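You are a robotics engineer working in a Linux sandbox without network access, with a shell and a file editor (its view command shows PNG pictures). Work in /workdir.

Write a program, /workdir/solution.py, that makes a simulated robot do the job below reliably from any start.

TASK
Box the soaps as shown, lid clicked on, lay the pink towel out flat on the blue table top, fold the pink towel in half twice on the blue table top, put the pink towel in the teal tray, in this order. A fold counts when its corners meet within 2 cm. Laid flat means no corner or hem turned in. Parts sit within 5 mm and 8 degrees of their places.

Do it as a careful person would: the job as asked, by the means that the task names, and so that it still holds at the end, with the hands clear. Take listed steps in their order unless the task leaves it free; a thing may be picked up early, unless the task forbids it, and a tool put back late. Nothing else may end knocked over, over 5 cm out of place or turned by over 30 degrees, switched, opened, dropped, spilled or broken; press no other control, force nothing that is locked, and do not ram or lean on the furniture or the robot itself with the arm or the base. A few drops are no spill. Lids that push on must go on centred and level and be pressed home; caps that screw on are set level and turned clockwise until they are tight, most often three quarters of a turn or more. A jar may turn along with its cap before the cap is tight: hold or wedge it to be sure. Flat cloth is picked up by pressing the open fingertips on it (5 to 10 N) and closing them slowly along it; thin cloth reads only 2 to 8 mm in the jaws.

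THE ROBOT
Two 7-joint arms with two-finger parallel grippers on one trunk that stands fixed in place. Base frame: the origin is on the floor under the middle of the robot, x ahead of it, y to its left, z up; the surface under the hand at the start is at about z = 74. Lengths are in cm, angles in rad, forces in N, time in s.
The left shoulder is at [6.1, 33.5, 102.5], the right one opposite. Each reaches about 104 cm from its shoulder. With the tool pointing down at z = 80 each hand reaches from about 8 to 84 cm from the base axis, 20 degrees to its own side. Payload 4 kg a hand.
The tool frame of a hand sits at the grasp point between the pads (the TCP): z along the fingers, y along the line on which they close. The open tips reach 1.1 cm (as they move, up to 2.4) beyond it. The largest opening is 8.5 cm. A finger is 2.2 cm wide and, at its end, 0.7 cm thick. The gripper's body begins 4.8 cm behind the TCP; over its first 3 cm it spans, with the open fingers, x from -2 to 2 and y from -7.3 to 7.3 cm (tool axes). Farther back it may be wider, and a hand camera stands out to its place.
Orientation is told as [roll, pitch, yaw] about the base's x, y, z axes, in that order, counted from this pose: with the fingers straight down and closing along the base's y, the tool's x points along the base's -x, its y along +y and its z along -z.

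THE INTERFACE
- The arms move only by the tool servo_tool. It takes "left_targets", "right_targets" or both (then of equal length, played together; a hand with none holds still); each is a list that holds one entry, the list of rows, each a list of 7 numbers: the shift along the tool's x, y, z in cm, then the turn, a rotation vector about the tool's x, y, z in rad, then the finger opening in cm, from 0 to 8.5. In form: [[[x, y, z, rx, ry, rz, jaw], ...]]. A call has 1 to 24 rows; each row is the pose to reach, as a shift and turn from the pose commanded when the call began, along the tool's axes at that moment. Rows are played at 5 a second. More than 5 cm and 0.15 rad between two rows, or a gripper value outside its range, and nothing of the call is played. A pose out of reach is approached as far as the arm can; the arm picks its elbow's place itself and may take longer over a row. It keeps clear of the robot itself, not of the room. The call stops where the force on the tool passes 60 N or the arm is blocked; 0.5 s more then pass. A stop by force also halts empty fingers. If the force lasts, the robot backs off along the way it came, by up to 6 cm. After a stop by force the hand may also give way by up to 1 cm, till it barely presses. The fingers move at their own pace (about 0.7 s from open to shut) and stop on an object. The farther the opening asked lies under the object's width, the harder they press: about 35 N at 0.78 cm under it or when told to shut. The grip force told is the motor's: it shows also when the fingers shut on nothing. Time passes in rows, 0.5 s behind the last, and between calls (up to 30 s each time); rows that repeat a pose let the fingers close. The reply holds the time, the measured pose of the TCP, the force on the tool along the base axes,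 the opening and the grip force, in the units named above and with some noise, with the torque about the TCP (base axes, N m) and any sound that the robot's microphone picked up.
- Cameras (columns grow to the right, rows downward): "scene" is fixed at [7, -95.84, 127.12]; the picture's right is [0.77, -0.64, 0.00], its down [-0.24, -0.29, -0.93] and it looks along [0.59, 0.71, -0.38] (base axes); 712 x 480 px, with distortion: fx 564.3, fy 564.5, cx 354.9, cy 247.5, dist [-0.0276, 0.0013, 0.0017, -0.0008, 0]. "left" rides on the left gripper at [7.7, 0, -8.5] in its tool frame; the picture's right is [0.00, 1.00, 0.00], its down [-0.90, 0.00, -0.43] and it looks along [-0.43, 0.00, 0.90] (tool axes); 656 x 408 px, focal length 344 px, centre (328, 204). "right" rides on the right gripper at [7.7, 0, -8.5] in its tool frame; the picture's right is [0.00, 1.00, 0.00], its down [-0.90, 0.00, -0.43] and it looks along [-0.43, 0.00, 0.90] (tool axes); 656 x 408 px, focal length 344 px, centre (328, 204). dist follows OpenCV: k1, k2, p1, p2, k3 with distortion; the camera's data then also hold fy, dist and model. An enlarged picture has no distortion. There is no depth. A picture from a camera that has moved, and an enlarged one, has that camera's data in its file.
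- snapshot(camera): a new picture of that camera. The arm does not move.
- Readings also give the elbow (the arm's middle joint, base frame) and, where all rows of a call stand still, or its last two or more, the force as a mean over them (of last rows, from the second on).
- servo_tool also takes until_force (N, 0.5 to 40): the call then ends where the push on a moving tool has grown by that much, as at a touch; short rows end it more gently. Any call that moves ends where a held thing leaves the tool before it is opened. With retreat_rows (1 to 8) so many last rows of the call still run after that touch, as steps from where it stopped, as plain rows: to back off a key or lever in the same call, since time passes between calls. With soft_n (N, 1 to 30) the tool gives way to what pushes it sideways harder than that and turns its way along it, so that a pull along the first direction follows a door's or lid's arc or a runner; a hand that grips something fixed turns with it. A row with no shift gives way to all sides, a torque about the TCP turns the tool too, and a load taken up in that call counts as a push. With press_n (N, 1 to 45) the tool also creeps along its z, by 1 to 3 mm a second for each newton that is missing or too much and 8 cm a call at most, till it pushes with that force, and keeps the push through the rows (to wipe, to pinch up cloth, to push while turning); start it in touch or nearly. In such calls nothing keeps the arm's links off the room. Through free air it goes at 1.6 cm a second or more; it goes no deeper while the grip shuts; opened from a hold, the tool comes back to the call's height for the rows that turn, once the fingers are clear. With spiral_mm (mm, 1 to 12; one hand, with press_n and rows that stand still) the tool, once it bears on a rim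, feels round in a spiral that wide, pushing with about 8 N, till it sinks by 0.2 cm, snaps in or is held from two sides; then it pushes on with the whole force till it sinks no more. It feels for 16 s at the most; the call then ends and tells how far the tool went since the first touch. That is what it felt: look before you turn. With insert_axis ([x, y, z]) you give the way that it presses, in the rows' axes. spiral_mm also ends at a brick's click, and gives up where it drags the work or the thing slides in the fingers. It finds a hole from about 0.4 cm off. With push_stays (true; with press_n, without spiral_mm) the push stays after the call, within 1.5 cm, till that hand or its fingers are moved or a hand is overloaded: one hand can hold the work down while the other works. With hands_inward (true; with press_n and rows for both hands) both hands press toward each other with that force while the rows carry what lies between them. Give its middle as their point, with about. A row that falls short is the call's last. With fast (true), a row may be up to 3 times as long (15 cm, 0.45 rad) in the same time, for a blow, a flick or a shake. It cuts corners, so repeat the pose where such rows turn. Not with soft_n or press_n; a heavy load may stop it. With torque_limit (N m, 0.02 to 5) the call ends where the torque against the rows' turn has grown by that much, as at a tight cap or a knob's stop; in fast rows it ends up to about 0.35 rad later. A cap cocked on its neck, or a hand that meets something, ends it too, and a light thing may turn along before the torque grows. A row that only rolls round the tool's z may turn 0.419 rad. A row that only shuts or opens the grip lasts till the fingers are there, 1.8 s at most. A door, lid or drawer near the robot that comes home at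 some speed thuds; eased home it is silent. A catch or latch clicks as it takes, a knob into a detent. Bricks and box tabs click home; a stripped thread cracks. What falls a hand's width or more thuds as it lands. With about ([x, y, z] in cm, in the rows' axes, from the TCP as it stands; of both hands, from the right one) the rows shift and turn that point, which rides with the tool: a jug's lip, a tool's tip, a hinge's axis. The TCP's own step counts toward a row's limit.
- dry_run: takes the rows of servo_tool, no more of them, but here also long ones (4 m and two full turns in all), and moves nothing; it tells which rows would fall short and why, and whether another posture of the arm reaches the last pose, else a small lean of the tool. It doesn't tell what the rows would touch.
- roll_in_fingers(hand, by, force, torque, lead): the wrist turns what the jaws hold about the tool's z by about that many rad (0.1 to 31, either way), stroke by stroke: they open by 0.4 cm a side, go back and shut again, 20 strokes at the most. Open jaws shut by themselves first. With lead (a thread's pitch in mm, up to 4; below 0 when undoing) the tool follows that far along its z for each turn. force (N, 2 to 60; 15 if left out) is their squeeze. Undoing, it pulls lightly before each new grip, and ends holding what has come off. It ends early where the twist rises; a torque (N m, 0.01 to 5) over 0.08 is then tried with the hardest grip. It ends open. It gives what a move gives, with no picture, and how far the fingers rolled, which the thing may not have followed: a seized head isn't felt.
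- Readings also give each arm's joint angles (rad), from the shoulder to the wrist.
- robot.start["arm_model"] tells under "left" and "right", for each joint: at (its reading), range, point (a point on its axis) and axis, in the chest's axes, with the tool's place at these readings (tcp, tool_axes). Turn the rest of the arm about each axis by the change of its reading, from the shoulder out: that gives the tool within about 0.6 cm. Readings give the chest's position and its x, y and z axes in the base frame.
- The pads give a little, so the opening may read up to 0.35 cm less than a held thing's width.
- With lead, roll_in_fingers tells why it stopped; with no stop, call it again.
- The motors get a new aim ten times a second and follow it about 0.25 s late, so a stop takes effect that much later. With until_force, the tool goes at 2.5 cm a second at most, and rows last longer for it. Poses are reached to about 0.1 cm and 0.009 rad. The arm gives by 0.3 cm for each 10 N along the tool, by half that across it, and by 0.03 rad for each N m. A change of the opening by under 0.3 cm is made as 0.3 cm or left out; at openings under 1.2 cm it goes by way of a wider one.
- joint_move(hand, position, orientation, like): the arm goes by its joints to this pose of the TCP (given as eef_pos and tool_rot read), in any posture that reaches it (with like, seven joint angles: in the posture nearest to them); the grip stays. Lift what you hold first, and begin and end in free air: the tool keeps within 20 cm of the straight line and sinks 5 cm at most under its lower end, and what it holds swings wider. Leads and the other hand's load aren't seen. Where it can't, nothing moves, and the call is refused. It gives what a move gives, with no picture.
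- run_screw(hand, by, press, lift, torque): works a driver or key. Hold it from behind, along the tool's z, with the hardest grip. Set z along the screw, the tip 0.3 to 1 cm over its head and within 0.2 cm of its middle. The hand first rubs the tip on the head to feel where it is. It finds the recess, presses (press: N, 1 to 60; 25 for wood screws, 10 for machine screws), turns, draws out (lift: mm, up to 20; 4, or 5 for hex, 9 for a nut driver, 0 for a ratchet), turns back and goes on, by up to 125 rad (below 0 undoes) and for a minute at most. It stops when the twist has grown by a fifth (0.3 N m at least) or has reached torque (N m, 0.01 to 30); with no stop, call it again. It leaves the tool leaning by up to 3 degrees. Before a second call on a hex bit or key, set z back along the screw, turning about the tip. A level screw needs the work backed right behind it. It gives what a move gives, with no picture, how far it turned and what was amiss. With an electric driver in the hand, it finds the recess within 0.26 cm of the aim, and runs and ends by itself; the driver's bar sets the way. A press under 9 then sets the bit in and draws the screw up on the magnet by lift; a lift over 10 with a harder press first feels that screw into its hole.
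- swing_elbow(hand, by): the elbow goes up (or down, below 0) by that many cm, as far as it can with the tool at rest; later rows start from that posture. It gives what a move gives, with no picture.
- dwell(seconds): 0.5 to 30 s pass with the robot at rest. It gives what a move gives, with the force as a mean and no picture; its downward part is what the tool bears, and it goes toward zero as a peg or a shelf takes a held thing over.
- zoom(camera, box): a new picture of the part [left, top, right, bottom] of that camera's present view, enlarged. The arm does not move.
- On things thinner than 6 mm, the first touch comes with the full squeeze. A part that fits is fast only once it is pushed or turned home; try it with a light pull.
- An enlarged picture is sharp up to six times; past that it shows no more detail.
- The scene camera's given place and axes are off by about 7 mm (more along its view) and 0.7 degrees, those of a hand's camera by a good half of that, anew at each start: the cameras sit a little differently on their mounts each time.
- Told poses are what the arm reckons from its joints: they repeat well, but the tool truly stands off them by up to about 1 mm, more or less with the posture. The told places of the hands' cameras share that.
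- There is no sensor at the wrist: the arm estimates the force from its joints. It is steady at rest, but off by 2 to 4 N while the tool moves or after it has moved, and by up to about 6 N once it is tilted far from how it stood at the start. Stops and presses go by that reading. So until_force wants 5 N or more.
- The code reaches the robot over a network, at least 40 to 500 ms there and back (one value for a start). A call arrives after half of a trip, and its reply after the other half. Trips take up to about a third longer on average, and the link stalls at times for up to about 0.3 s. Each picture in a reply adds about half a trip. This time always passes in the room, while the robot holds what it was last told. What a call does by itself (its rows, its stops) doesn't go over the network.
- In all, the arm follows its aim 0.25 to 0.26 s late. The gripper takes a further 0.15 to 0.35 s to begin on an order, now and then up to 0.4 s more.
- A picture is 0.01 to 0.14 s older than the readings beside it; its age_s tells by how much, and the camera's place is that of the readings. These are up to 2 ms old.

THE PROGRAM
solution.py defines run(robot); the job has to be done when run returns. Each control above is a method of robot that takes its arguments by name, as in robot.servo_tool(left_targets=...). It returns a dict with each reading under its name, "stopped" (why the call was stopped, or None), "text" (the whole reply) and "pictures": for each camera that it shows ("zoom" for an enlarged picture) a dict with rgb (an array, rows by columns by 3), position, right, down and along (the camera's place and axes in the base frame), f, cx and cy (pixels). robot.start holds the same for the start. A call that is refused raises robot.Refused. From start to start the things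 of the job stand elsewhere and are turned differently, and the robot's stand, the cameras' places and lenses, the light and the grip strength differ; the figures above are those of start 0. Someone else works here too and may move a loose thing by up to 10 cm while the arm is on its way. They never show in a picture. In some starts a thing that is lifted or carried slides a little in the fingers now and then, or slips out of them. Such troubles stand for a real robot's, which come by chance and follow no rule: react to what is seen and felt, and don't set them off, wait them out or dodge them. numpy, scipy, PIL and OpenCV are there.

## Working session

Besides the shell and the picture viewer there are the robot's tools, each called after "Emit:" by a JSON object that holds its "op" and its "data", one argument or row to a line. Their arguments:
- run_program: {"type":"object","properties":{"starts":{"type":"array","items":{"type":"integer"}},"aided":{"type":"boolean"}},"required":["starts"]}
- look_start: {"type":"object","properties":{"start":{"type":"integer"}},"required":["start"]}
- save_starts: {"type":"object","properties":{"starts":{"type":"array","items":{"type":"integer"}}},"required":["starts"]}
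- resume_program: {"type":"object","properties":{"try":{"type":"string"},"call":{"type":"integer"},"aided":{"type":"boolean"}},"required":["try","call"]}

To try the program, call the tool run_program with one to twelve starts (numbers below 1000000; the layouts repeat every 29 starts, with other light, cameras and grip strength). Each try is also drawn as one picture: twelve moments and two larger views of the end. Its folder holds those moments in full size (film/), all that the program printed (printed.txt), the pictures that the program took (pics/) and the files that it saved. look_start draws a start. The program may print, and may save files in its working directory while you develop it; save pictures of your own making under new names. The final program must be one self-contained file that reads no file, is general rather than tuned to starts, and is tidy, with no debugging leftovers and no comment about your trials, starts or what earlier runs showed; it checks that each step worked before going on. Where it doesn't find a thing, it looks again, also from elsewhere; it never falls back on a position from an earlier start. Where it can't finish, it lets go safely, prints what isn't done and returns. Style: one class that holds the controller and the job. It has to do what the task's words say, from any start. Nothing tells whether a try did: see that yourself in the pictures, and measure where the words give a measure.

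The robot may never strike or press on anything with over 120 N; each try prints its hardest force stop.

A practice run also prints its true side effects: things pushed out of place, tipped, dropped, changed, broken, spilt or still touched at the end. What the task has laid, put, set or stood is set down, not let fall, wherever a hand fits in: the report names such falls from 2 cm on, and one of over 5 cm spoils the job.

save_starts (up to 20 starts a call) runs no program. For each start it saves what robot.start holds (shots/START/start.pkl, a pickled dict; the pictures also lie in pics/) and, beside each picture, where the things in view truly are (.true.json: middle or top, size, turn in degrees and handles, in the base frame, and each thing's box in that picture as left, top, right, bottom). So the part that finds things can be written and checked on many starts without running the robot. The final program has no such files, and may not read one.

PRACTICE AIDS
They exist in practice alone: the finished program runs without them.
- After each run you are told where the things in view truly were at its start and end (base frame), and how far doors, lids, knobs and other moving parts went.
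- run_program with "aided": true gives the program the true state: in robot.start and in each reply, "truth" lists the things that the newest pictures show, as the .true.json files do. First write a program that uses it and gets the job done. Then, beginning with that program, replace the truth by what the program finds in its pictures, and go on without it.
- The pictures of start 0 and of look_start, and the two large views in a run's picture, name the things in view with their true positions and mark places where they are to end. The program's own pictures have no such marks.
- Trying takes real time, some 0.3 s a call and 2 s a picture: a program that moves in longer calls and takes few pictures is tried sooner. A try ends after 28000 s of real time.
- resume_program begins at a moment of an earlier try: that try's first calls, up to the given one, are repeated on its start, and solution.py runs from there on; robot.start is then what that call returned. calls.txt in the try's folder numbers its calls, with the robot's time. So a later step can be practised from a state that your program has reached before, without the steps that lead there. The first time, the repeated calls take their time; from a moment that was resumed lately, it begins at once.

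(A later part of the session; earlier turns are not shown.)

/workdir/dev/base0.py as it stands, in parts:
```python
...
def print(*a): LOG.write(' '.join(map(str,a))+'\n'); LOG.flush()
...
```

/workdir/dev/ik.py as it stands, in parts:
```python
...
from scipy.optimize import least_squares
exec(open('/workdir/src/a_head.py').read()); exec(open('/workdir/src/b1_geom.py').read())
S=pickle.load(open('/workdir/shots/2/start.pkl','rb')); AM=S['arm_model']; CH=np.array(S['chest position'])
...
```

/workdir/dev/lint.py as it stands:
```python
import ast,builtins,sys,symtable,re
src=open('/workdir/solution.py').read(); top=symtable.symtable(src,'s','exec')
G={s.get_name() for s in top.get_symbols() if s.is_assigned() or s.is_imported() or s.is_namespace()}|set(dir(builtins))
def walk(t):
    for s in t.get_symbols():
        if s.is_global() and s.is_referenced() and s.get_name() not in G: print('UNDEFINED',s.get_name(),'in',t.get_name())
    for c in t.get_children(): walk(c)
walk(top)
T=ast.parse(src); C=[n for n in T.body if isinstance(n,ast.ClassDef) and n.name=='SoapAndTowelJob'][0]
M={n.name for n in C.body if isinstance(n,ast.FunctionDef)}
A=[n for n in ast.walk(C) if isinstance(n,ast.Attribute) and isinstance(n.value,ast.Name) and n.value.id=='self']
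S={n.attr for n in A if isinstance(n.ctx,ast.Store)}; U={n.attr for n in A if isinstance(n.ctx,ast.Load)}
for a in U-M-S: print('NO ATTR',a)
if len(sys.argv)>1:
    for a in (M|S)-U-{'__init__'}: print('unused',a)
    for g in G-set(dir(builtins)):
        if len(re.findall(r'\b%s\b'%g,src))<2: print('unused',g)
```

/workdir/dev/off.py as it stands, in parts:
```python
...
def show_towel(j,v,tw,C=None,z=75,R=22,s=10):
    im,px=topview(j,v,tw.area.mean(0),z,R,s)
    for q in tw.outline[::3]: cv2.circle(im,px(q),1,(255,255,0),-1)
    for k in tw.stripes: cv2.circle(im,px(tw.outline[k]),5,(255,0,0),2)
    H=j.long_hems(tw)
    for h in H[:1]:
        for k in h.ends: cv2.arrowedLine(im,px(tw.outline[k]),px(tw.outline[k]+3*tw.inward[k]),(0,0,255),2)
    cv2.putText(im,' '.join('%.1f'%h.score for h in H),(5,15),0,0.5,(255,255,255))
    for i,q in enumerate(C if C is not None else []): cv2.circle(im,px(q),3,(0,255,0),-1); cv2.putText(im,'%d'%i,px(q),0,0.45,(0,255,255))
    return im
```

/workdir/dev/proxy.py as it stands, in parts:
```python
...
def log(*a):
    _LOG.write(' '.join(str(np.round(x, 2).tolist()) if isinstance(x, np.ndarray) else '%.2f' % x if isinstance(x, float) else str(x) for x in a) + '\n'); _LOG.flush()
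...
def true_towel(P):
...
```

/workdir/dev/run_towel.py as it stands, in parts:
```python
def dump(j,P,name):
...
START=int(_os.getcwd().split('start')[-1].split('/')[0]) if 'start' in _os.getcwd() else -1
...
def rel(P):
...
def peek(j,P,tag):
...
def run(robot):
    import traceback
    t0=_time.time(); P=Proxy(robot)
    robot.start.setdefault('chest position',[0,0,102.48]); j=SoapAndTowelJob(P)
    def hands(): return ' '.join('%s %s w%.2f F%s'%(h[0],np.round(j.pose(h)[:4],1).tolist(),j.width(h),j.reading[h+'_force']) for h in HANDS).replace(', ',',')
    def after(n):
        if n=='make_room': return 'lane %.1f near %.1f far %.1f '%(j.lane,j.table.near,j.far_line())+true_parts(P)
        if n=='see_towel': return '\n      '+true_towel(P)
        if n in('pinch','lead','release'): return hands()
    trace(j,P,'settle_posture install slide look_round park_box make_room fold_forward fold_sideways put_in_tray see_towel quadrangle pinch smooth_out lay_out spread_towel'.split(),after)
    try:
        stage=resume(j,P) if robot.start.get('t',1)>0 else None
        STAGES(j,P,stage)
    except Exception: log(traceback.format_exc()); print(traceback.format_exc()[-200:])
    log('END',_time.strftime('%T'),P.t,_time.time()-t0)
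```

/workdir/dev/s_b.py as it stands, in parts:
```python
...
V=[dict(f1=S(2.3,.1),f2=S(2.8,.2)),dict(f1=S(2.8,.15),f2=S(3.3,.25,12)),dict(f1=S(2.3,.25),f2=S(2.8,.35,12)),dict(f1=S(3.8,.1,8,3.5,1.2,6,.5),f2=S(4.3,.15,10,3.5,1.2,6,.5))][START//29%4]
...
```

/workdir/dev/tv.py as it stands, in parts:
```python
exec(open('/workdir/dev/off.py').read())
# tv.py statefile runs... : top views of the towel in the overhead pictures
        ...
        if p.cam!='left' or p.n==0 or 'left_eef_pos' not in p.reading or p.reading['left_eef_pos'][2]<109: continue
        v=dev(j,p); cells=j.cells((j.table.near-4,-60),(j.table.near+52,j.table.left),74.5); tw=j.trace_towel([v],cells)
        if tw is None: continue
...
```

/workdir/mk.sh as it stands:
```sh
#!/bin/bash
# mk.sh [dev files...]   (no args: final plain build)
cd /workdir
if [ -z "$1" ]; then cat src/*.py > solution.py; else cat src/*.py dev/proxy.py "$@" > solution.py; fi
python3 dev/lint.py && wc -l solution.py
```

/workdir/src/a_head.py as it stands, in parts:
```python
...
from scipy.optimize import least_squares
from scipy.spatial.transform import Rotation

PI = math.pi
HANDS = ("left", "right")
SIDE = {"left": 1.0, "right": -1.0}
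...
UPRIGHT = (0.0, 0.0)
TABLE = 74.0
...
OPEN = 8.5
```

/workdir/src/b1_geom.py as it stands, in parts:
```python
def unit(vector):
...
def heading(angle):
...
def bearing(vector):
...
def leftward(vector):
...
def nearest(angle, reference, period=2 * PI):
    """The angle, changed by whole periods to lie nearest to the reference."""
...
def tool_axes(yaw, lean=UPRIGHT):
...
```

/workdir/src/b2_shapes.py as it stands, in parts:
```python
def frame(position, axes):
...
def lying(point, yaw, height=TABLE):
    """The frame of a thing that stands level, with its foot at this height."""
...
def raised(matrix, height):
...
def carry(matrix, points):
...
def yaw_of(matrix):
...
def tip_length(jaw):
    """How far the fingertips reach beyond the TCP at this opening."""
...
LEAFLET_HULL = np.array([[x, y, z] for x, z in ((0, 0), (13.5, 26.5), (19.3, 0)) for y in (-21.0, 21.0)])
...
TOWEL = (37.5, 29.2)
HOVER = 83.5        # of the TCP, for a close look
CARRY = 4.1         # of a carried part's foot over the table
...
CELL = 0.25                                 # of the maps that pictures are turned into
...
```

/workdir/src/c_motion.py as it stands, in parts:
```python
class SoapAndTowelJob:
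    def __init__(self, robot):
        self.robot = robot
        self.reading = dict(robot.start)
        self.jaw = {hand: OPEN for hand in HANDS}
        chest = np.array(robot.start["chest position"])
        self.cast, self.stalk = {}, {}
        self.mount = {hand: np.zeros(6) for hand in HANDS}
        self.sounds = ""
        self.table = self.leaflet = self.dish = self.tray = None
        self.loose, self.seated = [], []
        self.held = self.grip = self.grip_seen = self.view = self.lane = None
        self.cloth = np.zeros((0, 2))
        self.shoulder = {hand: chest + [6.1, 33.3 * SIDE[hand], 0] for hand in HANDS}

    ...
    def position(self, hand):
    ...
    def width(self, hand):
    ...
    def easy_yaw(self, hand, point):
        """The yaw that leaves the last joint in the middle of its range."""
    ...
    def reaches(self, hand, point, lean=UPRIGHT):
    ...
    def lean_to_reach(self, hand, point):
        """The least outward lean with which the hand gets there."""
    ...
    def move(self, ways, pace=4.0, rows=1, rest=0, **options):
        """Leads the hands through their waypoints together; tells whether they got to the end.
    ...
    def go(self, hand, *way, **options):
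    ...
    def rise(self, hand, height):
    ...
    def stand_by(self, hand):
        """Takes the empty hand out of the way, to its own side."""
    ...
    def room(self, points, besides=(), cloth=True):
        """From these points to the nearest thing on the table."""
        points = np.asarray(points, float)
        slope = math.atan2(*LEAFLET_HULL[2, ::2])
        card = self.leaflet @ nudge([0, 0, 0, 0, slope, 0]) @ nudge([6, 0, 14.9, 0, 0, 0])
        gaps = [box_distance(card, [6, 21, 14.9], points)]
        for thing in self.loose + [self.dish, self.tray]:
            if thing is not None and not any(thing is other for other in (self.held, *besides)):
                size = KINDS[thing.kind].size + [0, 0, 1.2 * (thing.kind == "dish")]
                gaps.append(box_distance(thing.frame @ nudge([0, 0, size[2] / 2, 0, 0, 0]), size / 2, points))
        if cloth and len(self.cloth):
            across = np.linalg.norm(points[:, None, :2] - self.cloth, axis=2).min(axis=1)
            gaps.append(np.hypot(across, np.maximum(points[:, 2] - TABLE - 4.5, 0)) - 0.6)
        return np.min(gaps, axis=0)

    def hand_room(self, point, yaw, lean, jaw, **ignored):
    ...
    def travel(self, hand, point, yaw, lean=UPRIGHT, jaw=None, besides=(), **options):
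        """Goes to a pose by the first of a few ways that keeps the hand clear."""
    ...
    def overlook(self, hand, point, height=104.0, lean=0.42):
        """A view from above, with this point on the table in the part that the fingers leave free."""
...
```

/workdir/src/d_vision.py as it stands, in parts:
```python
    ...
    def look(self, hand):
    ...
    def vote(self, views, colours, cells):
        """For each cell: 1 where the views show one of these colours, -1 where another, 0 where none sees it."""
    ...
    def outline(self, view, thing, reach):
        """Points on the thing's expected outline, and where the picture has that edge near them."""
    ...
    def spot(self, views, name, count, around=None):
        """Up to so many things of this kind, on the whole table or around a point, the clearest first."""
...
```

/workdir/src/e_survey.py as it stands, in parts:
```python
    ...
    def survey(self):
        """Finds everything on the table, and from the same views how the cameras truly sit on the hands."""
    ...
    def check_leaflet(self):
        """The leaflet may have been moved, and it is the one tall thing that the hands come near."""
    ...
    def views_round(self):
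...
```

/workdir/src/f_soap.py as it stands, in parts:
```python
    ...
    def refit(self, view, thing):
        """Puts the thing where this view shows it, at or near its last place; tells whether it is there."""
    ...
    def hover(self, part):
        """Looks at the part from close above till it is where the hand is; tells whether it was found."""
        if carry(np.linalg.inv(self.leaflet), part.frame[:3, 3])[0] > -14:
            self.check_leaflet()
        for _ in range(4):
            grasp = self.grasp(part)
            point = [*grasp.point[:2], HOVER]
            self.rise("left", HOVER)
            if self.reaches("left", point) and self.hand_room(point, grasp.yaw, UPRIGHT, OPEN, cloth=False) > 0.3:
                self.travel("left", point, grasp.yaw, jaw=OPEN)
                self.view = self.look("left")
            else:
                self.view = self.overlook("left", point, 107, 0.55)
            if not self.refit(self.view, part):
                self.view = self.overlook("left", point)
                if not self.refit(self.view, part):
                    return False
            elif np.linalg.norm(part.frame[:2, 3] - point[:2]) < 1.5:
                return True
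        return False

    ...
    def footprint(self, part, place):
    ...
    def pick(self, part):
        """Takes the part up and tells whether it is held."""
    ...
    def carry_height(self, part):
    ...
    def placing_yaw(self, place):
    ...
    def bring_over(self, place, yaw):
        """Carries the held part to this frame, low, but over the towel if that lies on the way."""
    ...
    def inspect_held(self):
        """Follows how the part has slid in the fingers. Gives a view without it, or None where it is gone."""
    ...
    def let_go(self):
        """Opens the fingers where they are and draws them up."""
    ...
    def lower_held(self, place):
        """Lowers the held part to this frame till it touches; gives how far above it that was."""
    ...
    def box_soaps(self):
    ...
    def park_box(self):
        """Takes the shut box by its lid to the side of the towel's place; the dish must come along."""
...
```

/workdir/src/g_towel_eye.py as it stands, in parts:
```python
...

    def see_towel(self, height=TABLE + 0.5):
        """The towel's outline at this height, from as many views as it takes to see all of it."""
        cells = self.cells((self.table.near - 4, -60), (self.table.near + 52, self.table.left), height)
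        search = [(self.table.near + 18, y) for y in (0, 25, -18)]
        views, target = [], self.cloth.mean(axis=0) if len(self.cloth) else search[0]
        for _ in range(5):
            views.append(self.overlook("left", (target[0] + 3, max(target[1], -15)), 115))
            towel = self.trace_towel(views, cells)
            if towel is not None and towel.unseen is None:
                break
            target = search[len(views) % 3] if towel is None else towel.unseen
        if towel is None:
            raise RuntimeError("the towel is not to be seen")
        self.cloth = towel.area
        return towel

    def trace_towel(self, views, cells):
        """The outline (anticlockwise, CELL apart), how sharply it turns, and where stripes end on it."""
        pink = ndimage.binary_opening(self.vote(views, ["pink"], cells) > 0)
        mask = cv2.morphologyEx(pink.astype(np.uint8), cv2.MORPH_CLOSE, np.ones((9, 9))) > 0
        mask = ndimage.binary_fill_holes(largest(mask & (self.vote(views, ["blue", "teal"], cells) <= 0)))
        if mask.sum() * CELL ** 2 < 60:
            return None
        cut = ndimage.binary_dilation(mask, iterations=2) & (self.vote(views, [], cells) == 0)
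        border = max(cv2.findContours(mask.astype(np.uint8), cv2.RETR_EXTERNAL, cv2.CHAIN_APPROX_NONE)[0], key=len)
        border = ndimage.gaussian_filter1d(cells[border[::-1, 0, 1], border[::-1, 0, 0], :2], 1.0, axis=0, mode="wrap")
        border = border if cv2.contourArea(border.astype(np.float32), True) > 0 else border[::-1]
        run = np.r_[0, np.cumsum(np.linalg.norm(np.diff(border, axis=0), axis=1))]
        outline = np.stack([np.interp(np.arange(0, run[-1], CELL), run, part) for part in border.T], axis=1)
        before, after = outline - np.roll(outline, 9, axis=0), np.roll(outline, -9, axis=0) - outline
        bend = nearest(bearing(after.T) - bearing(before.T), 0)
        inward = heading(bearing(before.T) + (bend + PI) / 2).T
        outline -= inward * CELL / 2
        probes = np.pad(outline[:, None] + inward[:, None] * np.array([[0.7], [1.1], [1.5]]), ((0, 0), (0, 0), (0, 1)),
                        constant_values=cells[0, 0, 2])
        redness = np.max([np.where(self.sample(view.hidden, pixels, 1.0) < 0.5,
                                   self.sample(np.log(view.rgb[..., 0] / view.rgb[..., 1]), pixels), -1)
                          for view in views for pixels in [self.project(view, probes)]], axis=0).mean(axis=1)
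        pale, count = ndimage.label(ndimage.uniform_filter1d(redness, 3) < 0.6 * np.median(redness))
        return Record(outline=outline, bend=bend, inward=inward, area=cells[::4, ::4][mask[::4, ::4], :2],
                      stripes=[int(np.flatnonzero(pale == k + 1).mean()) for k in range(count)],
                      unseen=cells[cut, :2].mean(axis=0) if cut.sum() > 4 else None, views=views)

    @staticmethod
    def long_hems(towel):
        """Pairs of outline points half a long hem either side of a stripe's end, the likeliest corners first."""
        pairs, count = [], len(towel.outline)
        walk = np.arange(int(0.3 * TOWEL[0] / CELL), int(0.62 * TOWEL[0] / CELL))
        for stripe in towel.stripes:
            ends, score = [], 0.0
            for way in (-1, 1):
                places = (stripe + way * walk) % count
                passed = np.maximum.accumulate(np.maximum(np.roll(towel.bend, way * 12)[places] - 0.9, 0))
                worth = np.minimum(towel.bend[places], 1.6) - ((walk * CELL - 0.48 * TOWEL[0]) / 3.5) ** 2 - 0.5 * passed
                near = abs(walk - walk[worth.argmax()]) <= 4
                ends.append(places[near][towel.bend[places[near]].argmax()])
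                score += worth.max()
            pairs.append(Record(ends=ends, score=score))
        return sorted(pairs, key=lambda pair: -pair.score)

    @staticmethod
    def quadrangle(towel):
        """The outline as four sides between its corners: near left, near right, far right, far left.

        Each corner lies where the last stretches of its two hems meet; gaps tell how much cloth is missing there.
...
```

View /workdir/tmp/m.png

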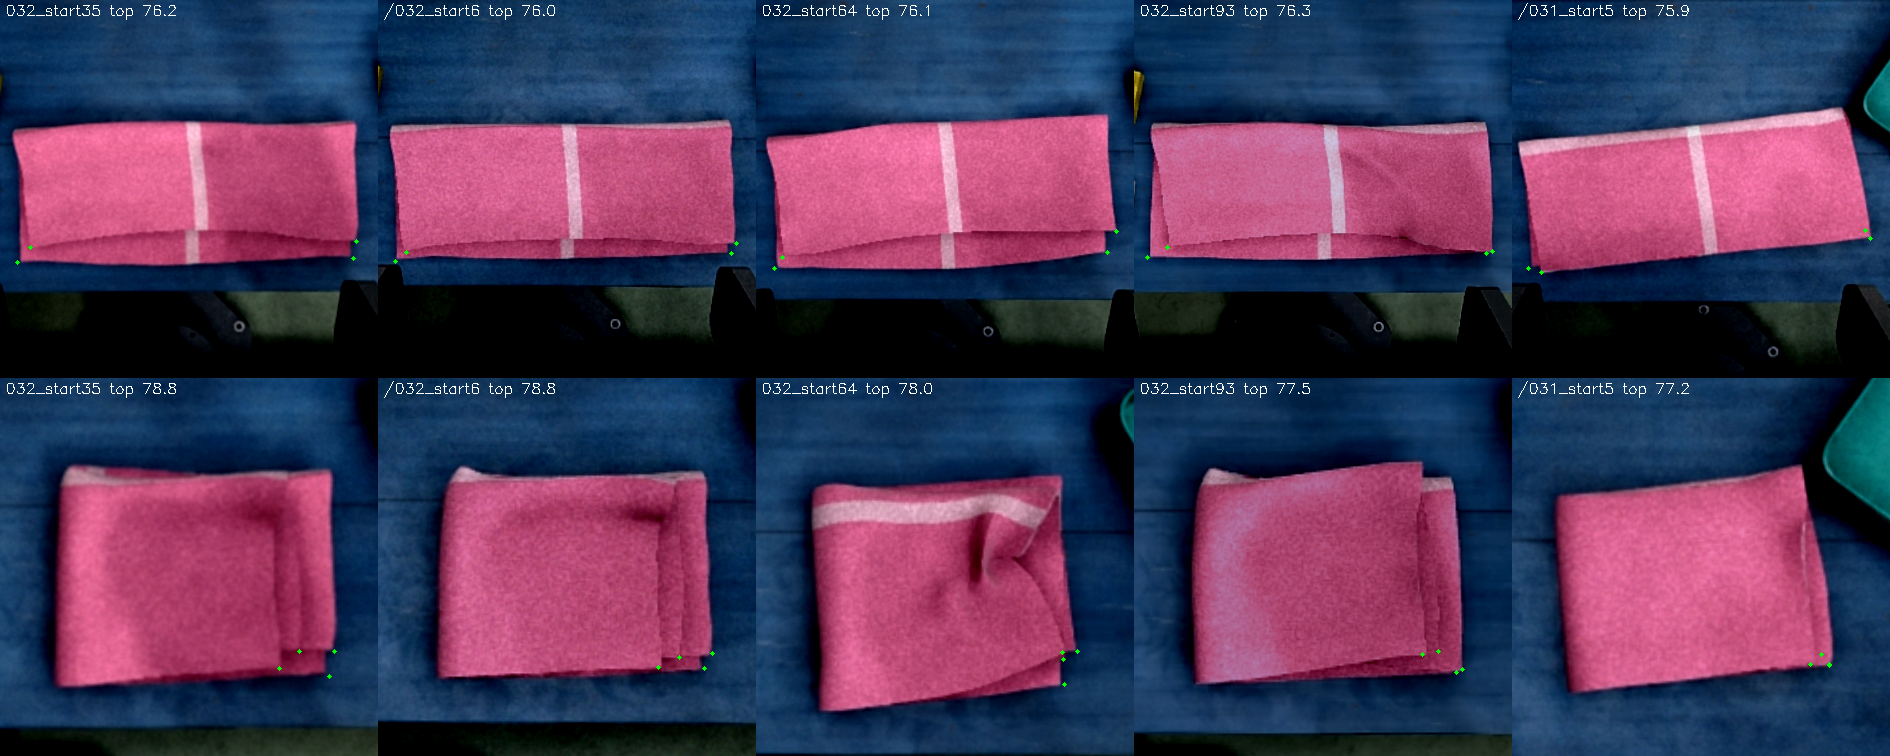

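```bash
cd /workdir; mkdir -p bak/a && cp src/*.py bak/a/ && python3 - <<'EOF'
import re
p='src/g_towel_eye.py'; s=open(p).read()
a=s.index('    def see_towel'); b=s.index('    def trace_towel')
s=s[:a]+'''    def see_towel(self, height=TABLE + 0.5, overhang=0.0):
        """The towel's outline at this height, from as many views as it takes to see all of it."""
        cells = self.cells((self.table.near - overhang, -60), (self.table.near + 52, self.table.left), height)
        search = [(self.table.near + 18, y) for y in (0, 25, -18)]
        views, target = [], self.cloth.mean(axis=0) if len(self.cloth) else search[0]
        for _ in range(5):
            views.append(self.overlook("left", (target[0] + 1, max(target[1], -15)), 115))
            towel = self.trace_towel(views, cells)
            if towel is not None and towel.unseen is None:
                break
            target = search[len(views) % 3] if towel is None else towel.unseen
        if towel is None:
            raise RuntimeError("the towel is not to be seen")
        self.cloth = towel.area
        cells[..., 2] = TABLE + 3.5
        towel.tray, towel.box = (
            cells[::2, ::2][ndimage.binary_opening(self.vote(views, [colour], cells) > 0.5, iterations=4)[::2, ::2], :2]
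            for colour in ("teal", "yellow"))
        self.clutter = np.concatenate([towel.tray, towel.box])
        return towel

'''+s[b:]
a=s.index('    @staticmethod\n    def long_hems'); b=s.index('    @staticmethod\n    def quadrangle')
s=s[:a]+'''    @staticmethod
    def long_hem(towel, suspects):
        """The two outline points, anticlockwise, that are likeliest the corners at the ends of a long hem.

        They are sharp, a hem's length apart with the stripe half way, and not near points that have let down before.
        """
        bend, count = towel.bend, len(towel.outline)
        peaks = np.flatnonzero((bend == ndimage.maximum_filter1d(bend, 21, mode="wrap")) & (bend > 0.3))

        def worth(ends):
            length, *marks = (np.array([ends[1], *towel.stripes]) - ends[0]) % count * CELL
            stripe = min([abs(part - 0.49 * TOWEL[0]) for mark in marks if mark < length for part in (mark, length - mark)],
                         default=9)
            passed = bend[peaks][((peaks - ends[0]) % count * CELL < length) & (peaks != ends[0])]
            doubts = sum(np.linalg.norm(towel.outline[end] - point) < 5.5 for end in ends for point in suspects)
            return (np.minimum(bend[list(ends)], 1.6).sum() - ((length - 36) / 7) ** 2 + math.exp(-(stripe / 2) ** 2)
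                    - 0.8 * np.maximum(passed - 0.6, 0).sum() - 0.5 * doubts)

        return max(itertools.permutations(peaks, 2), key=worth)

'''+s[b:]
open(p,'w').write(s)

p='src/c_motion.py'; s=open(p).read()
s=s.replace("        self.cloth = np.zeros((0, 2))\n","        self.cloth = self.clutter = np.zeros((0, 2))\n")
a=s.index('        if cloth and len(self.cloth):'); b=s.index('        return np.min(gaps, axis=0)')
s=s[:a]+'''        for spots, height, margin in [(self.clutter, 3.8, 0.0)] + [(self.cloth, 4.5, 0.6)] * cloth:
            if len(spots):
                across = KDTree(spots).query(points[:, :2])[0]
                gaps.append(np.hypot(across, np.maximum(points[:, 2] - TABLE - height, 0)) - margin)
'''+s[b:]
open(p,'w').write(s)
p='src/a_head.py'; s=open(p).read()
s=s.replace("from scipy.spatial.transform","from scipy.spatial import KDTree\nfrom scipy.spatial.transform"); open(p,'w').write(s)
p='src/b2_shapes.py'; s=open(p).read()
s=s.replace("HOVER = 83.5 ","OVERHANG = 4.0      # of the folded towel over the table's edge, for a finger to get under it\nTRAY_FLOOR = TABLE + 0.4\nHOVER = 83.5 "); open(p,'w').write(s)
EOF
cat > src/h_towel.py <<'EOF'

    # ------------------------------------------------------------------ handling cloth

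    @staticmethod
    def hem_bite(point, inward, yaw, depth=2.3, lean=0.1):
        """A bite on a hem: the inner finger stays at this depth while the outer one scoops the hem up against it.

        A bite has the hand's yaw, lean and opening, and where the TCP is with the fingers open and with them shut.
        """
        anchor, jaw = point + depth * inward, depth + 2.2
        open_, shut = (anchor - inward * (tip_length(gap) * math.sin(lean) + gap / 2 * math.cos(lean)) for gap in (jaw, 0.5))
        return Record(open=open_, shut=shut, jaw=jaw, lean=inward * lean, yaw=nearest(bearing(inward) + PI / 2, yaw, PI))

    def bite_room(self, bite):
        return self.hand_room([*bite.open, TABLE + tip_length(bite.jaw)], bite.yaw, bite.lean, bite.jaw,
                              besides=[self.tray, self.dish], cloth=False)

    def pinch(self, bites, force, height):
        """Presses the open fingertips on the cloth and shuts them; gives the hands that have caught nothing."""
        for hand, bite in bites.items():
            self.rise(hand, 86)
            self.travel(hand, [*bite.open, 86], bite.yaw, bite.lean, bite.jaw)
        self.move({hand: [dict(at=[*bite.open, height])] for hand, bite in bites.items()}, pace=1.5, until_force=12)
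        self.move({hand: [{}] for hand in bites}, rows=12, press_n=force)
        for rows in (int(min(bite.jaw for bite in bites.values()) / 0.37), 5, 5):
            if self.move({hand: [dict(at=[*bite.shut, self.position(hand)[2] + 0.1], jaw=0)] for hand, bite in bites.items()},
                         rows=rows, rest=2, press_n=force):
                break
        self.move({hand: [dict(by=[0, 0, 1.5])] for hand in bites}, rows=2, rest=1)
        empty = [hand for hand in bites if not self.hold_cloth([hand])]
        if empty:
            self.release(bites)
        return empty

    def hold_cloth(self, hands):
        return all(self.width(hand) > 0.12 for hand in hands)

    def lead(self, ways, **options):
        """Moves hands that hold cloth through their waypoints; tells whether they still hold it."""
        for _ in range(3):
            if self.move(ways, **options) or not self.hold_cloth(ways):
                break
            ways = {hand: way[-1:] for hand, way in ways.items()}
        return self.hold_cloth(ways)

    def release(self, hands, jaw=4.0):
        self.move({hand: [dict(jaw=jaw)] for hand in hands}, rows=4, rest=2)
        self.move({hand: [dict(by=[0, 0, 2]), dict(by=[0, 0, 7])] for hand in hands}, pace=2)

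    def stroke(self, strokes, force, top):
        """Slides cloth under the shut fingertips. Each hand is given a point on it and a shift."""
        for hand, (point, _) in strokes.items():
            self.rise(hand, 86)
            self.travel(hand, [*point, 86], -SIDE[hand] * PI / 2, self.lean_to_reach(hand, [*point, 86]), 0)
        self.move({hand: [dict(at=[*point, top + 3])] for hand, (point, _) in strokes.items()}, pace=2)
        self.move({hand: [{}] for hand in strokes}, rows=int(4 * (top - TABLE)) + 6, press_n=force)
        self.move({hand: [dict(by=[*shift, 0])] for hand, (_, shift) in strokes.items()}, pace=0.4, rest=1, press_n=force)
        self.move({hand: [dict(by=[0, 0, 1.5]), dict(by=[0, 0, 6])] for hand in strokes}, pace=2)

    # ------------------------------------------------------------------ laying the towel out

    def find_tray(self):
        views = [self.overlook("right", self.tray.frame[:2, 3])]
        for y in (-45, -25):
            if self.refit(views[-1], self.tray):
                return
            views.append(self.overlook("right", (self.table.near + 22, y), 112))
        for tray in self.spot(views, "tray", 1):
            self.tray = tray
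            return
        raise RuntimeError("the tray is not to be seen")

    def make_room(self, towel):
        """Keeps the towel's lane clear of the tray, and takes the box out of it; tells whether it was out."""
        tray, box = (spots[spots[:, 0] < self.far_line() + 4, 1] for spots in (towel.tray, towel.box))
        self.lane = max(self.lane, tray.max(initial=-99) + 5 + TOWEL[0] / 2)
        if box.min(initial=99) > self.lane + TOWEL[0] / 2 + 5:
            return True
        self.clutter = towel.tray
        self.park_box()
        return False

    def far_line(self):
        """Where the far hem is to lie: the near one on the table, and room for the hands before the leaflet."""
        foot = carry(self.leaflet, np.linspace(*LEAFLET_HULL[:2], 15))
        front = foot[abs(foot[:, 1] - self.lane) < TOWEL[0] / 2 + 4, 0].min(initial=200)
        return self.table.near + np.clip(front - 2.8 - self.table.near, 30.3, 33.5)

    def spread_towel(self):
        """Lays the towel out by two corners and smooths it, over and over till it is flat; gives its corners."""
        tugs, suspects = 0, []
        for _ in range(16):
            self.stand_by("right")
            if not tugs:
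                self.check_leaflet()
            towel = self.see_towel()
            shape = self.quadrangle(towel)
            if tugs and self.is_spread(shape, 1.0):
                return shape.corners
            if not self.make_room(towel):
                continue
            if tugs < 2 and self.is_spread(shape, 3.2):
                self.smooth_out(shape.corners)
                tugs += 1
            else:
                tugs, suspects = 0, self.take_and_lay(towel, suspects)
        raise RuntimeError("the towel does not lie flat")

    @staticmethod
    def is_spread(shape, slack):
        """Whether the outline has the towel's size and four whole corners."""
        return (abs(shape.sides - np.tile(TOWEL, 2) - 0.3).max() < slack and shape.gaps.max() < 0.6 + slack / 5
                and shape.stray < 1 + slack / 2)

    def take_and_lay(self, towel, suspects):
        """One try at laying the towel out; gives the points that are not to be trusted as corners next time."""
        ends = self.long_hem(towel, suspects)
        first, last = towel.outline[list(ends)]
        # With the corners one behind the other, the hand on their side takes the far one.
        hands = HANDS if (first - last) @ [0.3 * np.sign(first[1] + last[1]), 1] > 0 else HANDS[::-1]
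        bites = {}
        for hand, end, way in zip(hands, ends, (1, -1)):
            misses = sum(np.linalg.norm(towel.outline[end] - point) < 3 for point in suspects)
            choices = [self.corner_bite(hand, towel, end, way, pointed) for pointed in (True, False)]
            bites[hand] = choices[(misses + (towel.bend[end] < 1.7)) % 2]
        cramped = [bite for bite in bites.values() if self.bite_room(bite) < 0.7]
        if cramped:
            self.draw_clear(towel, cramped[0].open)
            return []
        empty = self.pinch(bites, 7.5, TABLE + 5.5)
        if empty:
            return suspects + [point for hand, point in zip(hands, (first, last)) if hand in empty]
        self.lay_out(bites)
        return 2 * [self.position(hand)[:2] for hand in HANDS]

    def corner_bite(self, hand, towel, end, way, pointed):
        """A bite across a pointed corner, or on the hem that runs this way round from a square one.

        Its heading is the hand's yaw once the hem is stretched from left to right, and its ease the turn
        with which the corner lies down square.
        """
        point, facing = towel.outline[end], -SIDE[hand] * PI / 2
        if pointed:
            line = towel.inward[end]
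            bite = Record(open=point + 1.6 * line, shut=point + 1.6 * line, jaw=5.5, lean=UPRIGHT, ease=PI / 4)
        else:
            line = unit(towel.outline[(end + 16 * way) % len(towel.outline)] - towel.outline[(end + 4 * way) % len(towel.outline)])
            bite = self.hem_bite(point + 1.8 * line, way * leftward(line), 0)
            bite.ease = 0.0
        swing, easy = nearest(bearing(line) - facing, 0), self.easy_yaw(hand, point)
        bite.heading = min((facing, facing + PI), key=lambda yaw: max(abs(nearest(yaw, easy) + swing - easy), 2.2))
        bite.yaw = bite.heading + swing
        if not self.reaches(hand, [*point, 86], bite.lean):
            bite.lean = self.lean_to_reach(hand, [*point, 86])
            bite.open, bite.shut = bite.open - 2.2 * bite.lean, bite.shut - 2.2 * bite.lean
        return bite

    def draw_clear(self, towel, corner):
        """Slides the heap toward the middle of its lane, away from what this corner lies against."""
        middle = towel.area.mean(axis=0)
        way = unit(np.array([self.table.near + 17, self.lane]) - corner)
        self.stroke({"left": ((2 * middle + corner) / 3, 7 * way)}, 6, TABLE + 4)

    def lay_out(self, bites):
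        """Hangs the stretched towel over the table's edge and draws it up onto the top."""
        def both(*stations):
            return {hand: [dict(at=[self.table.near + x, self.lane + SIDE[hand] * half, z], lean=(lean, 0),
                                yaw=bite.heading - SIDE[hand] * bite.ease * eased) for x, z, lean, eased in stations]
                    for hand, bite in bites.items()}

        half = np.clip(np.linalg.norm(self.position("left") - self.position("right")), 26, 30) / 2
        self.lead({hand: [dict(by=[0, 0, 12], lean=self.lean_to_reach(hand, self.position(hand) + [0, 0, 12]))] for hand in HANDS})
        self.lead(both((16, 111, 0.2, 0)))
        slack = None
        while half < 23.5 and self.hold_cloth(HANDS):
            half += 0.7
            self.lead(both((16, 111, 0.2, 0)), rest=2)
            pull = (self.reading["right_force"][1] - self.reading["left_force"][1]) / 2
            slack = pull if slack is None else min(slack, pull)
            if pull > min(slack + 2.5, 5):
                break
        half -= 0.3
        reach = self.far_line() - self.table.near - 3.5
        self.lead(both((-2, 110, 0, 0)), pace=2.5)
        self.lead(both((-2, 92, 0, 0), (5, 86, 0, 0), (15, 80, 0, 0), (24, 78, 0, 0.4), (reach, 77.2, 0, 1)), pace=2.5)
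        self.move({hand: [{}] for hand in HANDS}, rows=5, press_n=5)
        self.move({hand: [dict(jaw=6)] for hand in HANDS}, rows=12, press_n=5)
        self.release(HANDS, 6)
        self.cloth = np.array([[self.far_line() - TOWEL[1] / 2, self.lane]])

    def smooth_out(self, corners):
        """Draws the far corners outward under the shut fingertips, which pulls ridges flat."""
        strokes = {}
        for hand, k in zip(HANDS, (3, 2)):
            outward = unit(unit(corners[k] - corners[k - 1]) + unit(corners[k] - corners[k - 3]))
            strokes[hand] = corners[k] - 1.8 * outward, [np.clip(self.far_line() - corners[k, 0], 0.8, 6), 1.8 * SIDE[hand]]
        self.stroke(strokes, 4, TABLE + 0.6)
EOF
cat > src/i_fold.py <<'EOF'

    # ------------------------------------------------------------------ folding

    def fold_over(self, bites, goals, rise, landing):
        """Carries the pinched hem over in an arc and lets it go there."""
        self.lead({hand: [dict(at=[*bite.shut + (goals[hand] - bite.shut) * share, landing + rise * math.sin(PI * share)],
                               lean=bite.lean * (1 - share)) for share in np.linspace(0, 1, 9)[1:]]
                   for hand, bite in bites.items()}, pace=2)
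        V['peek']('over')
        self.release(bites, 5)

    def fold_forward(self, corners):
        """Lays the far hem on the near one."""
        along, v = unit(corners[1] - corners[0]), V['f1']
        bites, goals = {}, {}
        for hand, far, near in zip(HANDS, corners[[3, 2]], corners[:2]):
            inward = unit(near - far)
            aside = SIDE[hand] * leftward(inward)
            bites[hand] = self.hem_bite(far - 1.6 * SIDE[hand] * -along, inward, -SIDE[hand] * PI / 2)
            goals[hand] = near + (1.6 - v['taut']) * SIDE[hand] * along - v['short'] * inward + V['shear'] * along
        held = not self.pinch(bites, 8, TABLE + 4.5)
        if held:
            self.fold_over(bites, goals, 9, TABLE + 3.7)
        self.stand_by("right")
        return held

    def fold_sideways(self, corners):
        """Lays the left end on the right one."""
        start, end, v = corners[[0, 3]].mean(axis=0), corners[1:3].mean(axis=0), V['f2']
        inward = unit(end - start)
        bites = {"left": self.hem_bite(start, inward, PI, v['d'], 0.2)}
        if not self.pinch(bites, 8, TABLE + 5.2):
            self.fold_over(bites, {"left": end - v['short'] * inward}, 12, TABLE + 4.8)
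            return True
EOF
cat > src/j_tray.py <<'EOF'

    # ------------------------------------------------------------------ into the tray

    def push_to_edge(self):
        """Pushes the folded towel from behind till its near side overhangs the table; gives its corners."""
        for _ in range(4):
            corners = self.quadrangle(self.see_towel(TABLE + 1.4, 9)).corners
            near, far = corners[:2].mean(axis=0), corners[2:].mean(axis=0)
            missing = near[0] - self.table.near + OVERHANG
            if missing < 0.7:
                return corners
            low = TABLE + tip_length(OPEN) + 0.3
            slant = nearest(bearing(corners[3] - corners[2]) + PI / 2, PI, PI)
            self.travel("left", [far[0] + 3, far[1], 86], slant, jaw=OPEN)
            self.go("left", dict(at=[far[0] + 3, far[1], low]), pace=1.2, until_force=10)
            self.go("left", dict(at=[far[0] + 1.1 - missing, far[1], low], yaw=PI), pace=0.6, rest=1)
            self.go("left", dict(by=[1.2, 0, 0.3]), dict(by=[0, 0, 8]), pace=2)
        raise RuntimeError("the folded towel does not slide to the table's edge")

    @staticmethod
    def scoop_pose(finger, yaw, jaw, lean=0.6):
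        """The waypoint at which a hand that leans this way has its upper fingertip at this point."""
        axis = tool_axes(0, heading(yaw) * lean)[:, 2]
        across = np.array([*heading(yaw) * math.cos(lean), math.sin(lean)])
        return dict(at=np.asarray(finger) - across * max(jaw, 1.0) / 2 - axis * tip_length(jaw), yaw=yaw - PI / 2,
                    lean=heading(yaw) * lean, jaw=jaw)

    def take_folded(self, corners):
        """Takes all layers of the overhanging side between the fingers and lifts them; tells whether they hang."""
        hem = 0.4 * corners[0] + 0.6 * corners[1]
        finger = np.array([hem[0] + OVERHANG + 0.6, hem[1], TABLE + 1.9])
        self.stand_by("left")
        self.go("right", self.scoop_pose(finger + [4, -12, 18], 0, 6.2, 0.3), self.scoop_pose(finger + [-4, 0, 8], 0, 6.2))
        self.go("right", self.scoop_pose(finger + [-2, 0, 3], 0, 6.2), pace=2, until_force=15)
        self.go("right", self.scoop_pose(finger, 0, 6.2), pace=0.6, until_force=10)
        V['peek']('at')
        for _ in range(3):
            if self.go("right", *[self.scoop_pose(finger, 0, jaw) for jaw in np.linspace(self.jaw["right"], 0, 7)[1:]], rows=2, rest=2):
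                break
        V['peek']('shut')
        return self.lead({"right": [self.scoop_pose(finger + step, 0, 0) for step in ([1, 0, 4], [4, 0, 9], [7, 0, 15])]}, pace=1.5)

    def lay_in_tray(self, corners):
        """Lowers the hanging towel into the tray, far side first, and draws the fingers out from it."""
        def pose(x, z, jaw=0.0, lean=0.6):
            yaw = nearest(yaw_of(self.tray.frame), 0, PI)
            return self.scoop_pose(carry(lying(self.tray.frame[:2, 3], yaw, 0), [x, aside, z]), yaw, jaw, lean)

        aside = -0.1 * np.linalg.norm(corners[1] - corners[0])
        end = OVERHANG + 0.6 - np.linalg.norm(corners[2:].mean(axis=0) - corners[:2].mean(axis=0)) / 2
        V['peek']('hang')
        for _ in range(3):
            before = self.tray.frame
            self.lead({"right": [pose(2, TABLE + 18, lean=0.25)]}, pace=2)
            view = self.look("right")
            view.hidden |= ndimage.binary_dilation(ndimage.binary_opening(view.masks["pink"]), iterations=6)
            if self.refit(view, self.tray) and np.linalg.norm((self.tray.frame - before)[:2, 3]) < 2:
                break
        self.lead({"right": [pose(4, TABLE + 16), pose(4, TRAY_FLOOR + 11)]}, pace=1.5)
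        V['peek']('touch')
        self.lead({"right": [pose(2, TRAY_FLOOR + 8), pose(end + 1.5, TRAY_FLOOR + 4), pose(end, TRAY_FLOOR + 2.1)]}, pace=1.0)
        V['peek']('laid')
        self.go("right", pose(end + 1.8, TRAY_FLOOR + 3.5, 3.2), rows=4, rest=3)
        V['peek']('open')
        self.go("right", pose(end - 1.2, TRAY_FLOOR + 4.5, 3.2), pose(end - 3.5, TRAY_FLOOR + 8, 3.2), pace=0.8)
        self.rise("right", 90)
EOF
python3 - <<'EOF'
p='/workdir/src/i_fold.py'; s=open(p).read()
s=s.replace("            aside = SIDE[hand] * leftward(inward)\n","").replace("far - 1.6 * SIDE[hand] * -along","far + 1.6 * SIDE[hand] * unit(corners[2] - corners[3])")
open(p,'w').write(s)
p='/workdir/src/f_soap.py'; s=open(p).read()
a=s.index('        for _ in range(4):\n            if self.footprint(box')
s=s[:a]+'''        for _ in range(4):
            if not self.hover(box):
                self.dish = box = next(iter(self.spot(self.views_round(), "box", 1)), box)
            elif self.footprint(box, box.frame)[:, 1].min() > min(edge + 8, place[1, 3] - 4.5):
                return
            elif self.pick(box):
                self.bring_over(raised(place, self.carry_height(box)), self.placing_yaw(place))
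                if self.inspect_held():
                    self.lower_held(raised(place, TABLE - 0.3))
            if self.held is not None:
                self.let_go()
        raise RuntimeError("the box is in the towel's way")
'''
open(p,'w').write(s)
p='/workdir/src/c_motion.py'; s=open(p).read()
s=s.replace("self.held = self.grip = self.grip_seen = self.view = self.lane = None","self.held = self.grip = self.grip_seen = self.view = None\n        self.lane = 4.0     # the y of the towel's middle when it is laid out")
open(p,'w').write(s)
p='/workdir/dev/off.py'; s=open(p).read()
a=s.index("    H=j.long_hems(tw)"); b=s.index("    for i,q in enumerate(C if")
s=s[:a]+"    for k in j.long_hem(tw,[]): cv2.arrowedLine(im,px(tw.outline[k]),px(tw.outline[k]+3*tw.inward[k]),(0,0,255),2); cv2.putText(im,'%.1f'%tw.bend[k],px(tw.outline[k]+5*tw.inward[k]),0,0.4,(0,0,0))\n"+s[b:]
open(p,'w').write(s)
EOF
sed -i 's/j.table.near-4,-60/j.table.near,-60/' dev/tv.py
S=5 R=24 C=8 python3 dev/tv.py 031_start5 031_start7 031_start6 026_start35 2>&1 | tail -3
```

```text
(no output)
```

View /workdir/tmp/m.png

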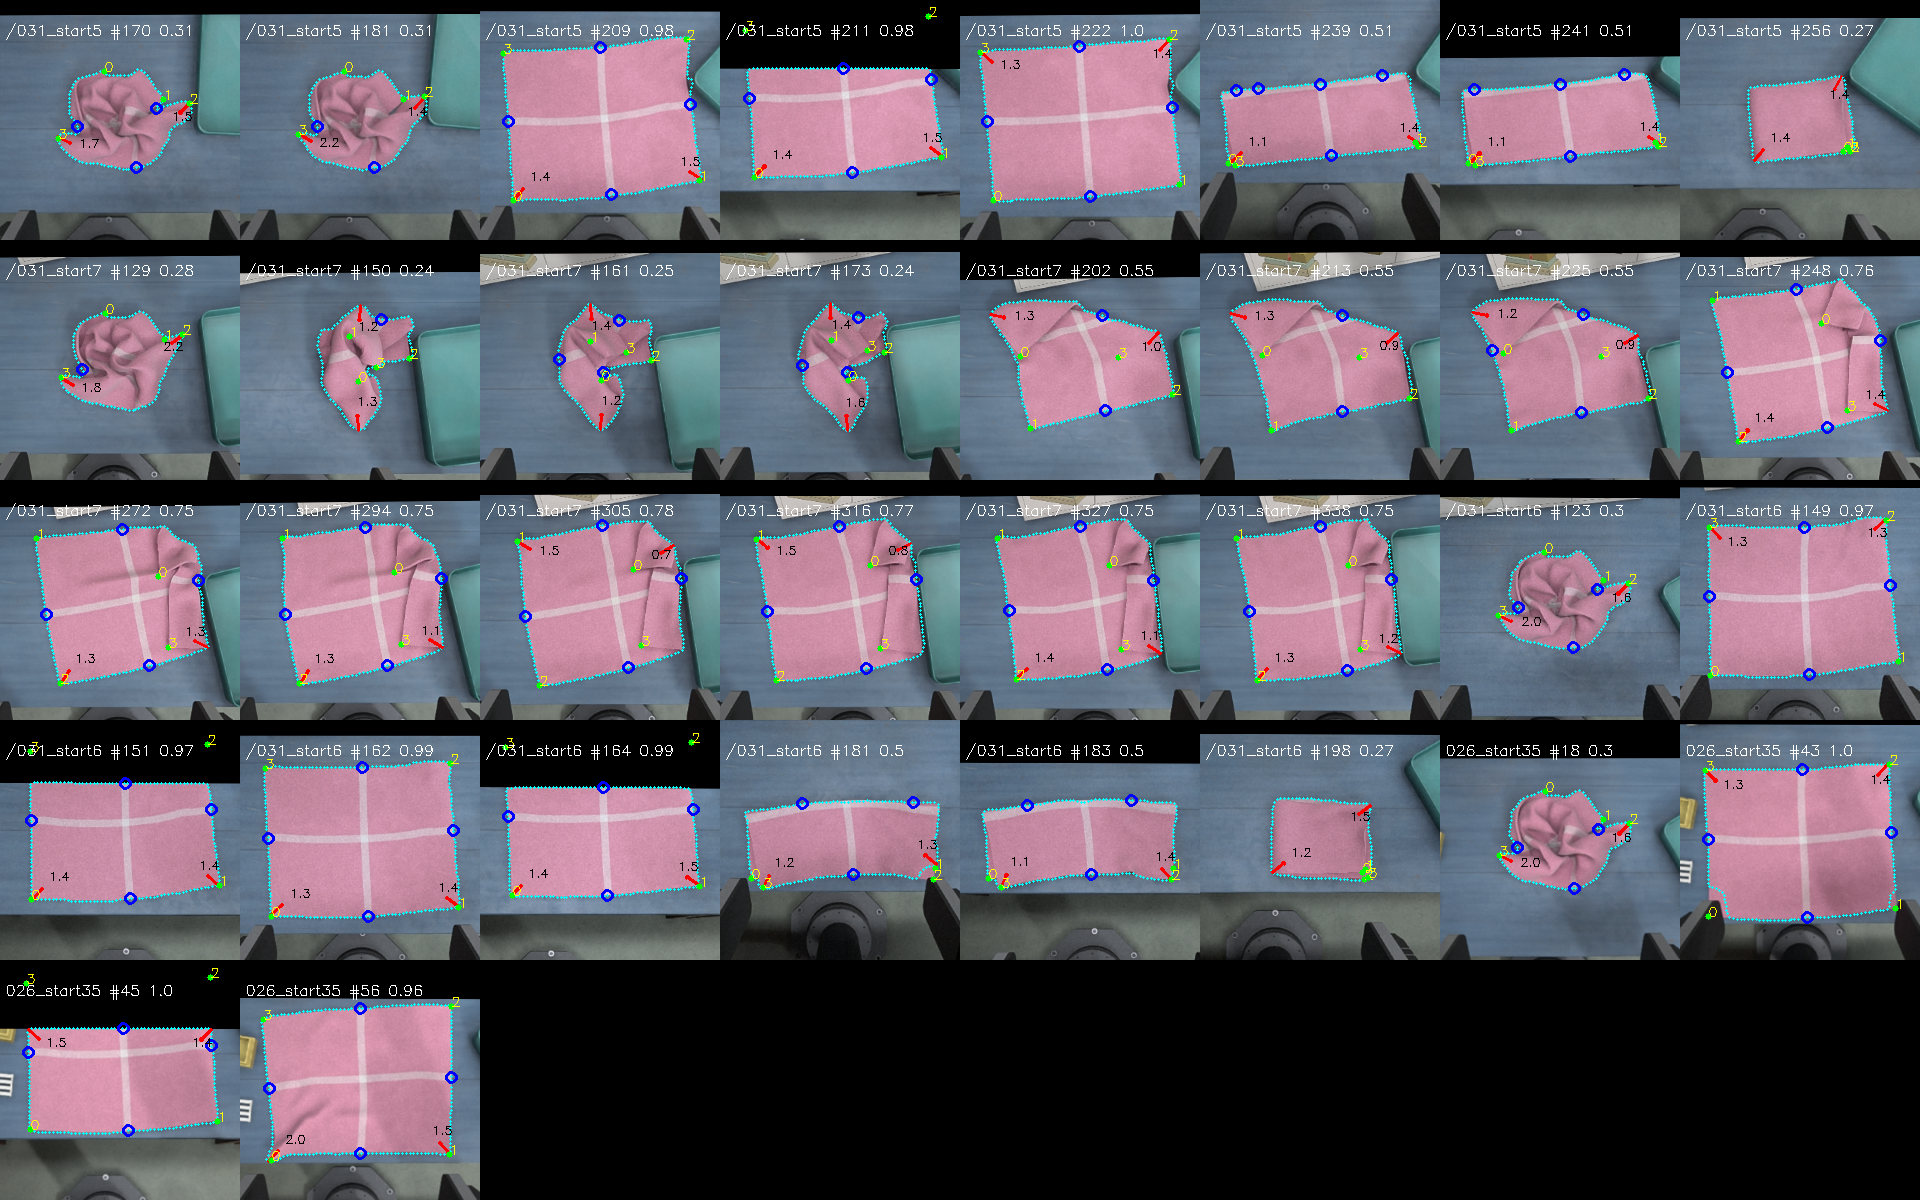

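```bash
cd /workdir; python3 - <<'EOF'
p='src/g_towel_eye.py'; s=open(p).read()
a=s.index('    @staticmethod\n    def long_hem'); b=s.index('    @staticmethod\n    def quadrangle')
s=s[:a]+'''    @staticmethod
    def likeliest_hem(towel, suspects):
        """The two outline points, anticlockwise, that are likeliest the corners of one hem, rather of a long one.

        They are sharp, a hem's length apart with the stripe half way, and not near points that have let down before.
        """
        bend, count = towel.bend, len(towel.outline)
        peaks = np.flatnonzero((bend == ndimage.maximum_filter1d(bend, 21, mode="wrap")) & (bend > 0.3))

        def worth(ends):
            length, *marks = (np.array([ends[1], *towel.stripes]) - ends[0]) % count * CELL
            halves = np.array([99.0] + [part for mark in marks if mark < length for part in (mark, length - mark)])
            size = max(np.exp(-((halves - 0.49 * hem) / 2) ** 2).max() - ((length - 0.96 * hem) / 7) ** 2 - dislike
                       for hem, dislike in zip(TOWEL, (0, 0.9)))
            passed = bend[peaks][((peaks - ends[0]) % count * CELL < length) & (peaks != ends[0])]
            doubts = sum(np.linalg.norm(towel.outline[end] - point) < 5.5 for end in ends for point in suspects)
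            return 1.5 * np.minimum(bend[list(ends)], 1.45).sum() + size - np.maximum(passed - 0.6, 0).sum() - 0.5 * doubts

        return max(itertools.permutations(peaks, 2), key=worth)

'''+s[b:]
open(p,'w').write(s)
p='src/h_towel.py'; s=open(p).read()
s=s.replace("self.long_hem(","self.likeliest_hem(")
s=s.replace('''        self.lay_out(bites)
        return 2 * [self.position(hand)[:2] for hand in HANDS]
''','''        self.lay_out(bites)
        left, right = (self.position(hand)[:2] for hand in HANDS)
        return [] if np.linalg.norm(left - right) < TOWEL[1] else 2 * [left, right]
''')
open(p,'w').write(s)
EOF
sed -i 's/j.long_hem(/j.likeliest_hem(/' dev/off.py
cat > dev/s_c.py <<'EOF'
V=dict(shear=0.9,f1=dict(taut=0.6,short=1.0),f2=dict(d=2.8,short=0.7))
def C(P): return np.array(P.T['pink towel'][0]['own_corners'])
def order(P,c): return np.linalg.norm(c[:,None]-C(P)[:,:2],axis=2).argmin(1)
def tray(P): t=P.T['teal tray'][0]; return 'tray %s %s'%(t['centre'][:2],t['yaw'])
def STAGES(j,P,stage):
    V['peek']=lambda tag: peek(j,P,tag)
    f=j.see_towel; n=[0]
    def g(*a):
        n[0]+=1
        if n[0]>16: raise RuntimeError('enough')
        r=f(*a); log('     ',tray(P)); return r
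    j.see_towel=g
    j.survey(); j.stand_by('right'); j.box_soaps(); dump(j,P,'boxed')
    c=j.spread_towel(); dump(j,P,'flat'); k=order(P,c)
    j.fold_forward(c)
    c=j.quadrangle(j.see_towel(75.1)).corners; dump(j,P,'half'); T=C(P)[k,:2]; log('HALF left',T[3]-T[0],'right',T[2]-T[1])
    j.overlook('left',c.mean(0),100); j.overlook('left',c[1],90)
    want=unit(T[1]-T[0])*0.9; F=(2,3,4,6)[START%4]
    j.stroke({'left':(T[3]+[3,-2.5],T[0]+want-T[3]+[-.5,0]),'right':(T[2]+[3,2.5],T[1]+want-T[2]+[.5,0])},F,TABLE+1.2); j.stand_by('right')
    c=j.quadrangle(j.see_towel(75.1)).corners; T2=C(P)[k,:2]; log('STROKED',F,'moved',T2-T,'left',T2[3]-T2[0],'right',T2[2]-T2[1])
    j.fold_sideways(c)
    c=j.quadrangle(j.see_towel(75.6)).corners; dump(j,P,'quarter'); T=C(P)[k,:2]; log('QUARTER',rel(P),T-T[1])
    j.overlook('left',c.mean(0),100); j.overlook('left',c[1],90)
    d=T[1]-T[0]; d=d if np.linalg.norm(d)>.6 else np.array([0,-.8])
    j.stroke({'left':(T[0]+[3,3],d)},F,TABLE+2.4)
    c=j.quadrangle(j.see_towel(75.6)).corners; T2=C(P)[k,:2]; log('STROKED',d,'moved',T2-T,rel(P))
    j.find_tray(); j.stand_by('right')
    c=j.push_to_edge(); dump(j,P,'edge'); log('EDGE',j.table.near,rel(P))
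    if j.take_folded(c):
        log('width',j.width('right')); j.lay_in_tray(c)
    j.overlook('right',j.tray.frame[:2,3],104); log(true_towel(P),rel(P),tray(P)); print(rel(P))
EOF
sed -i "s/make_room fold_forward/make_room draw_clear take_folded lay_in_tray fold_forward/; s/if n=='make_room': return 'lane %.1f near %.1f far %.1f '%(j.lane,j.table.near,j.far_line())+true_parts(P)/if n=='make_room': return 'lane %.1f near %.1f far %.1f '%(j.lane,j.table.near,j.far_line())/; s/if n in('pinch','lead','release')/if n in('pinch','lay_out','take_folded')/" dev/run_towel.py
./mk.sh dev/run_towel.py dev/s_c.py
```

```text
1518 solution.py
```

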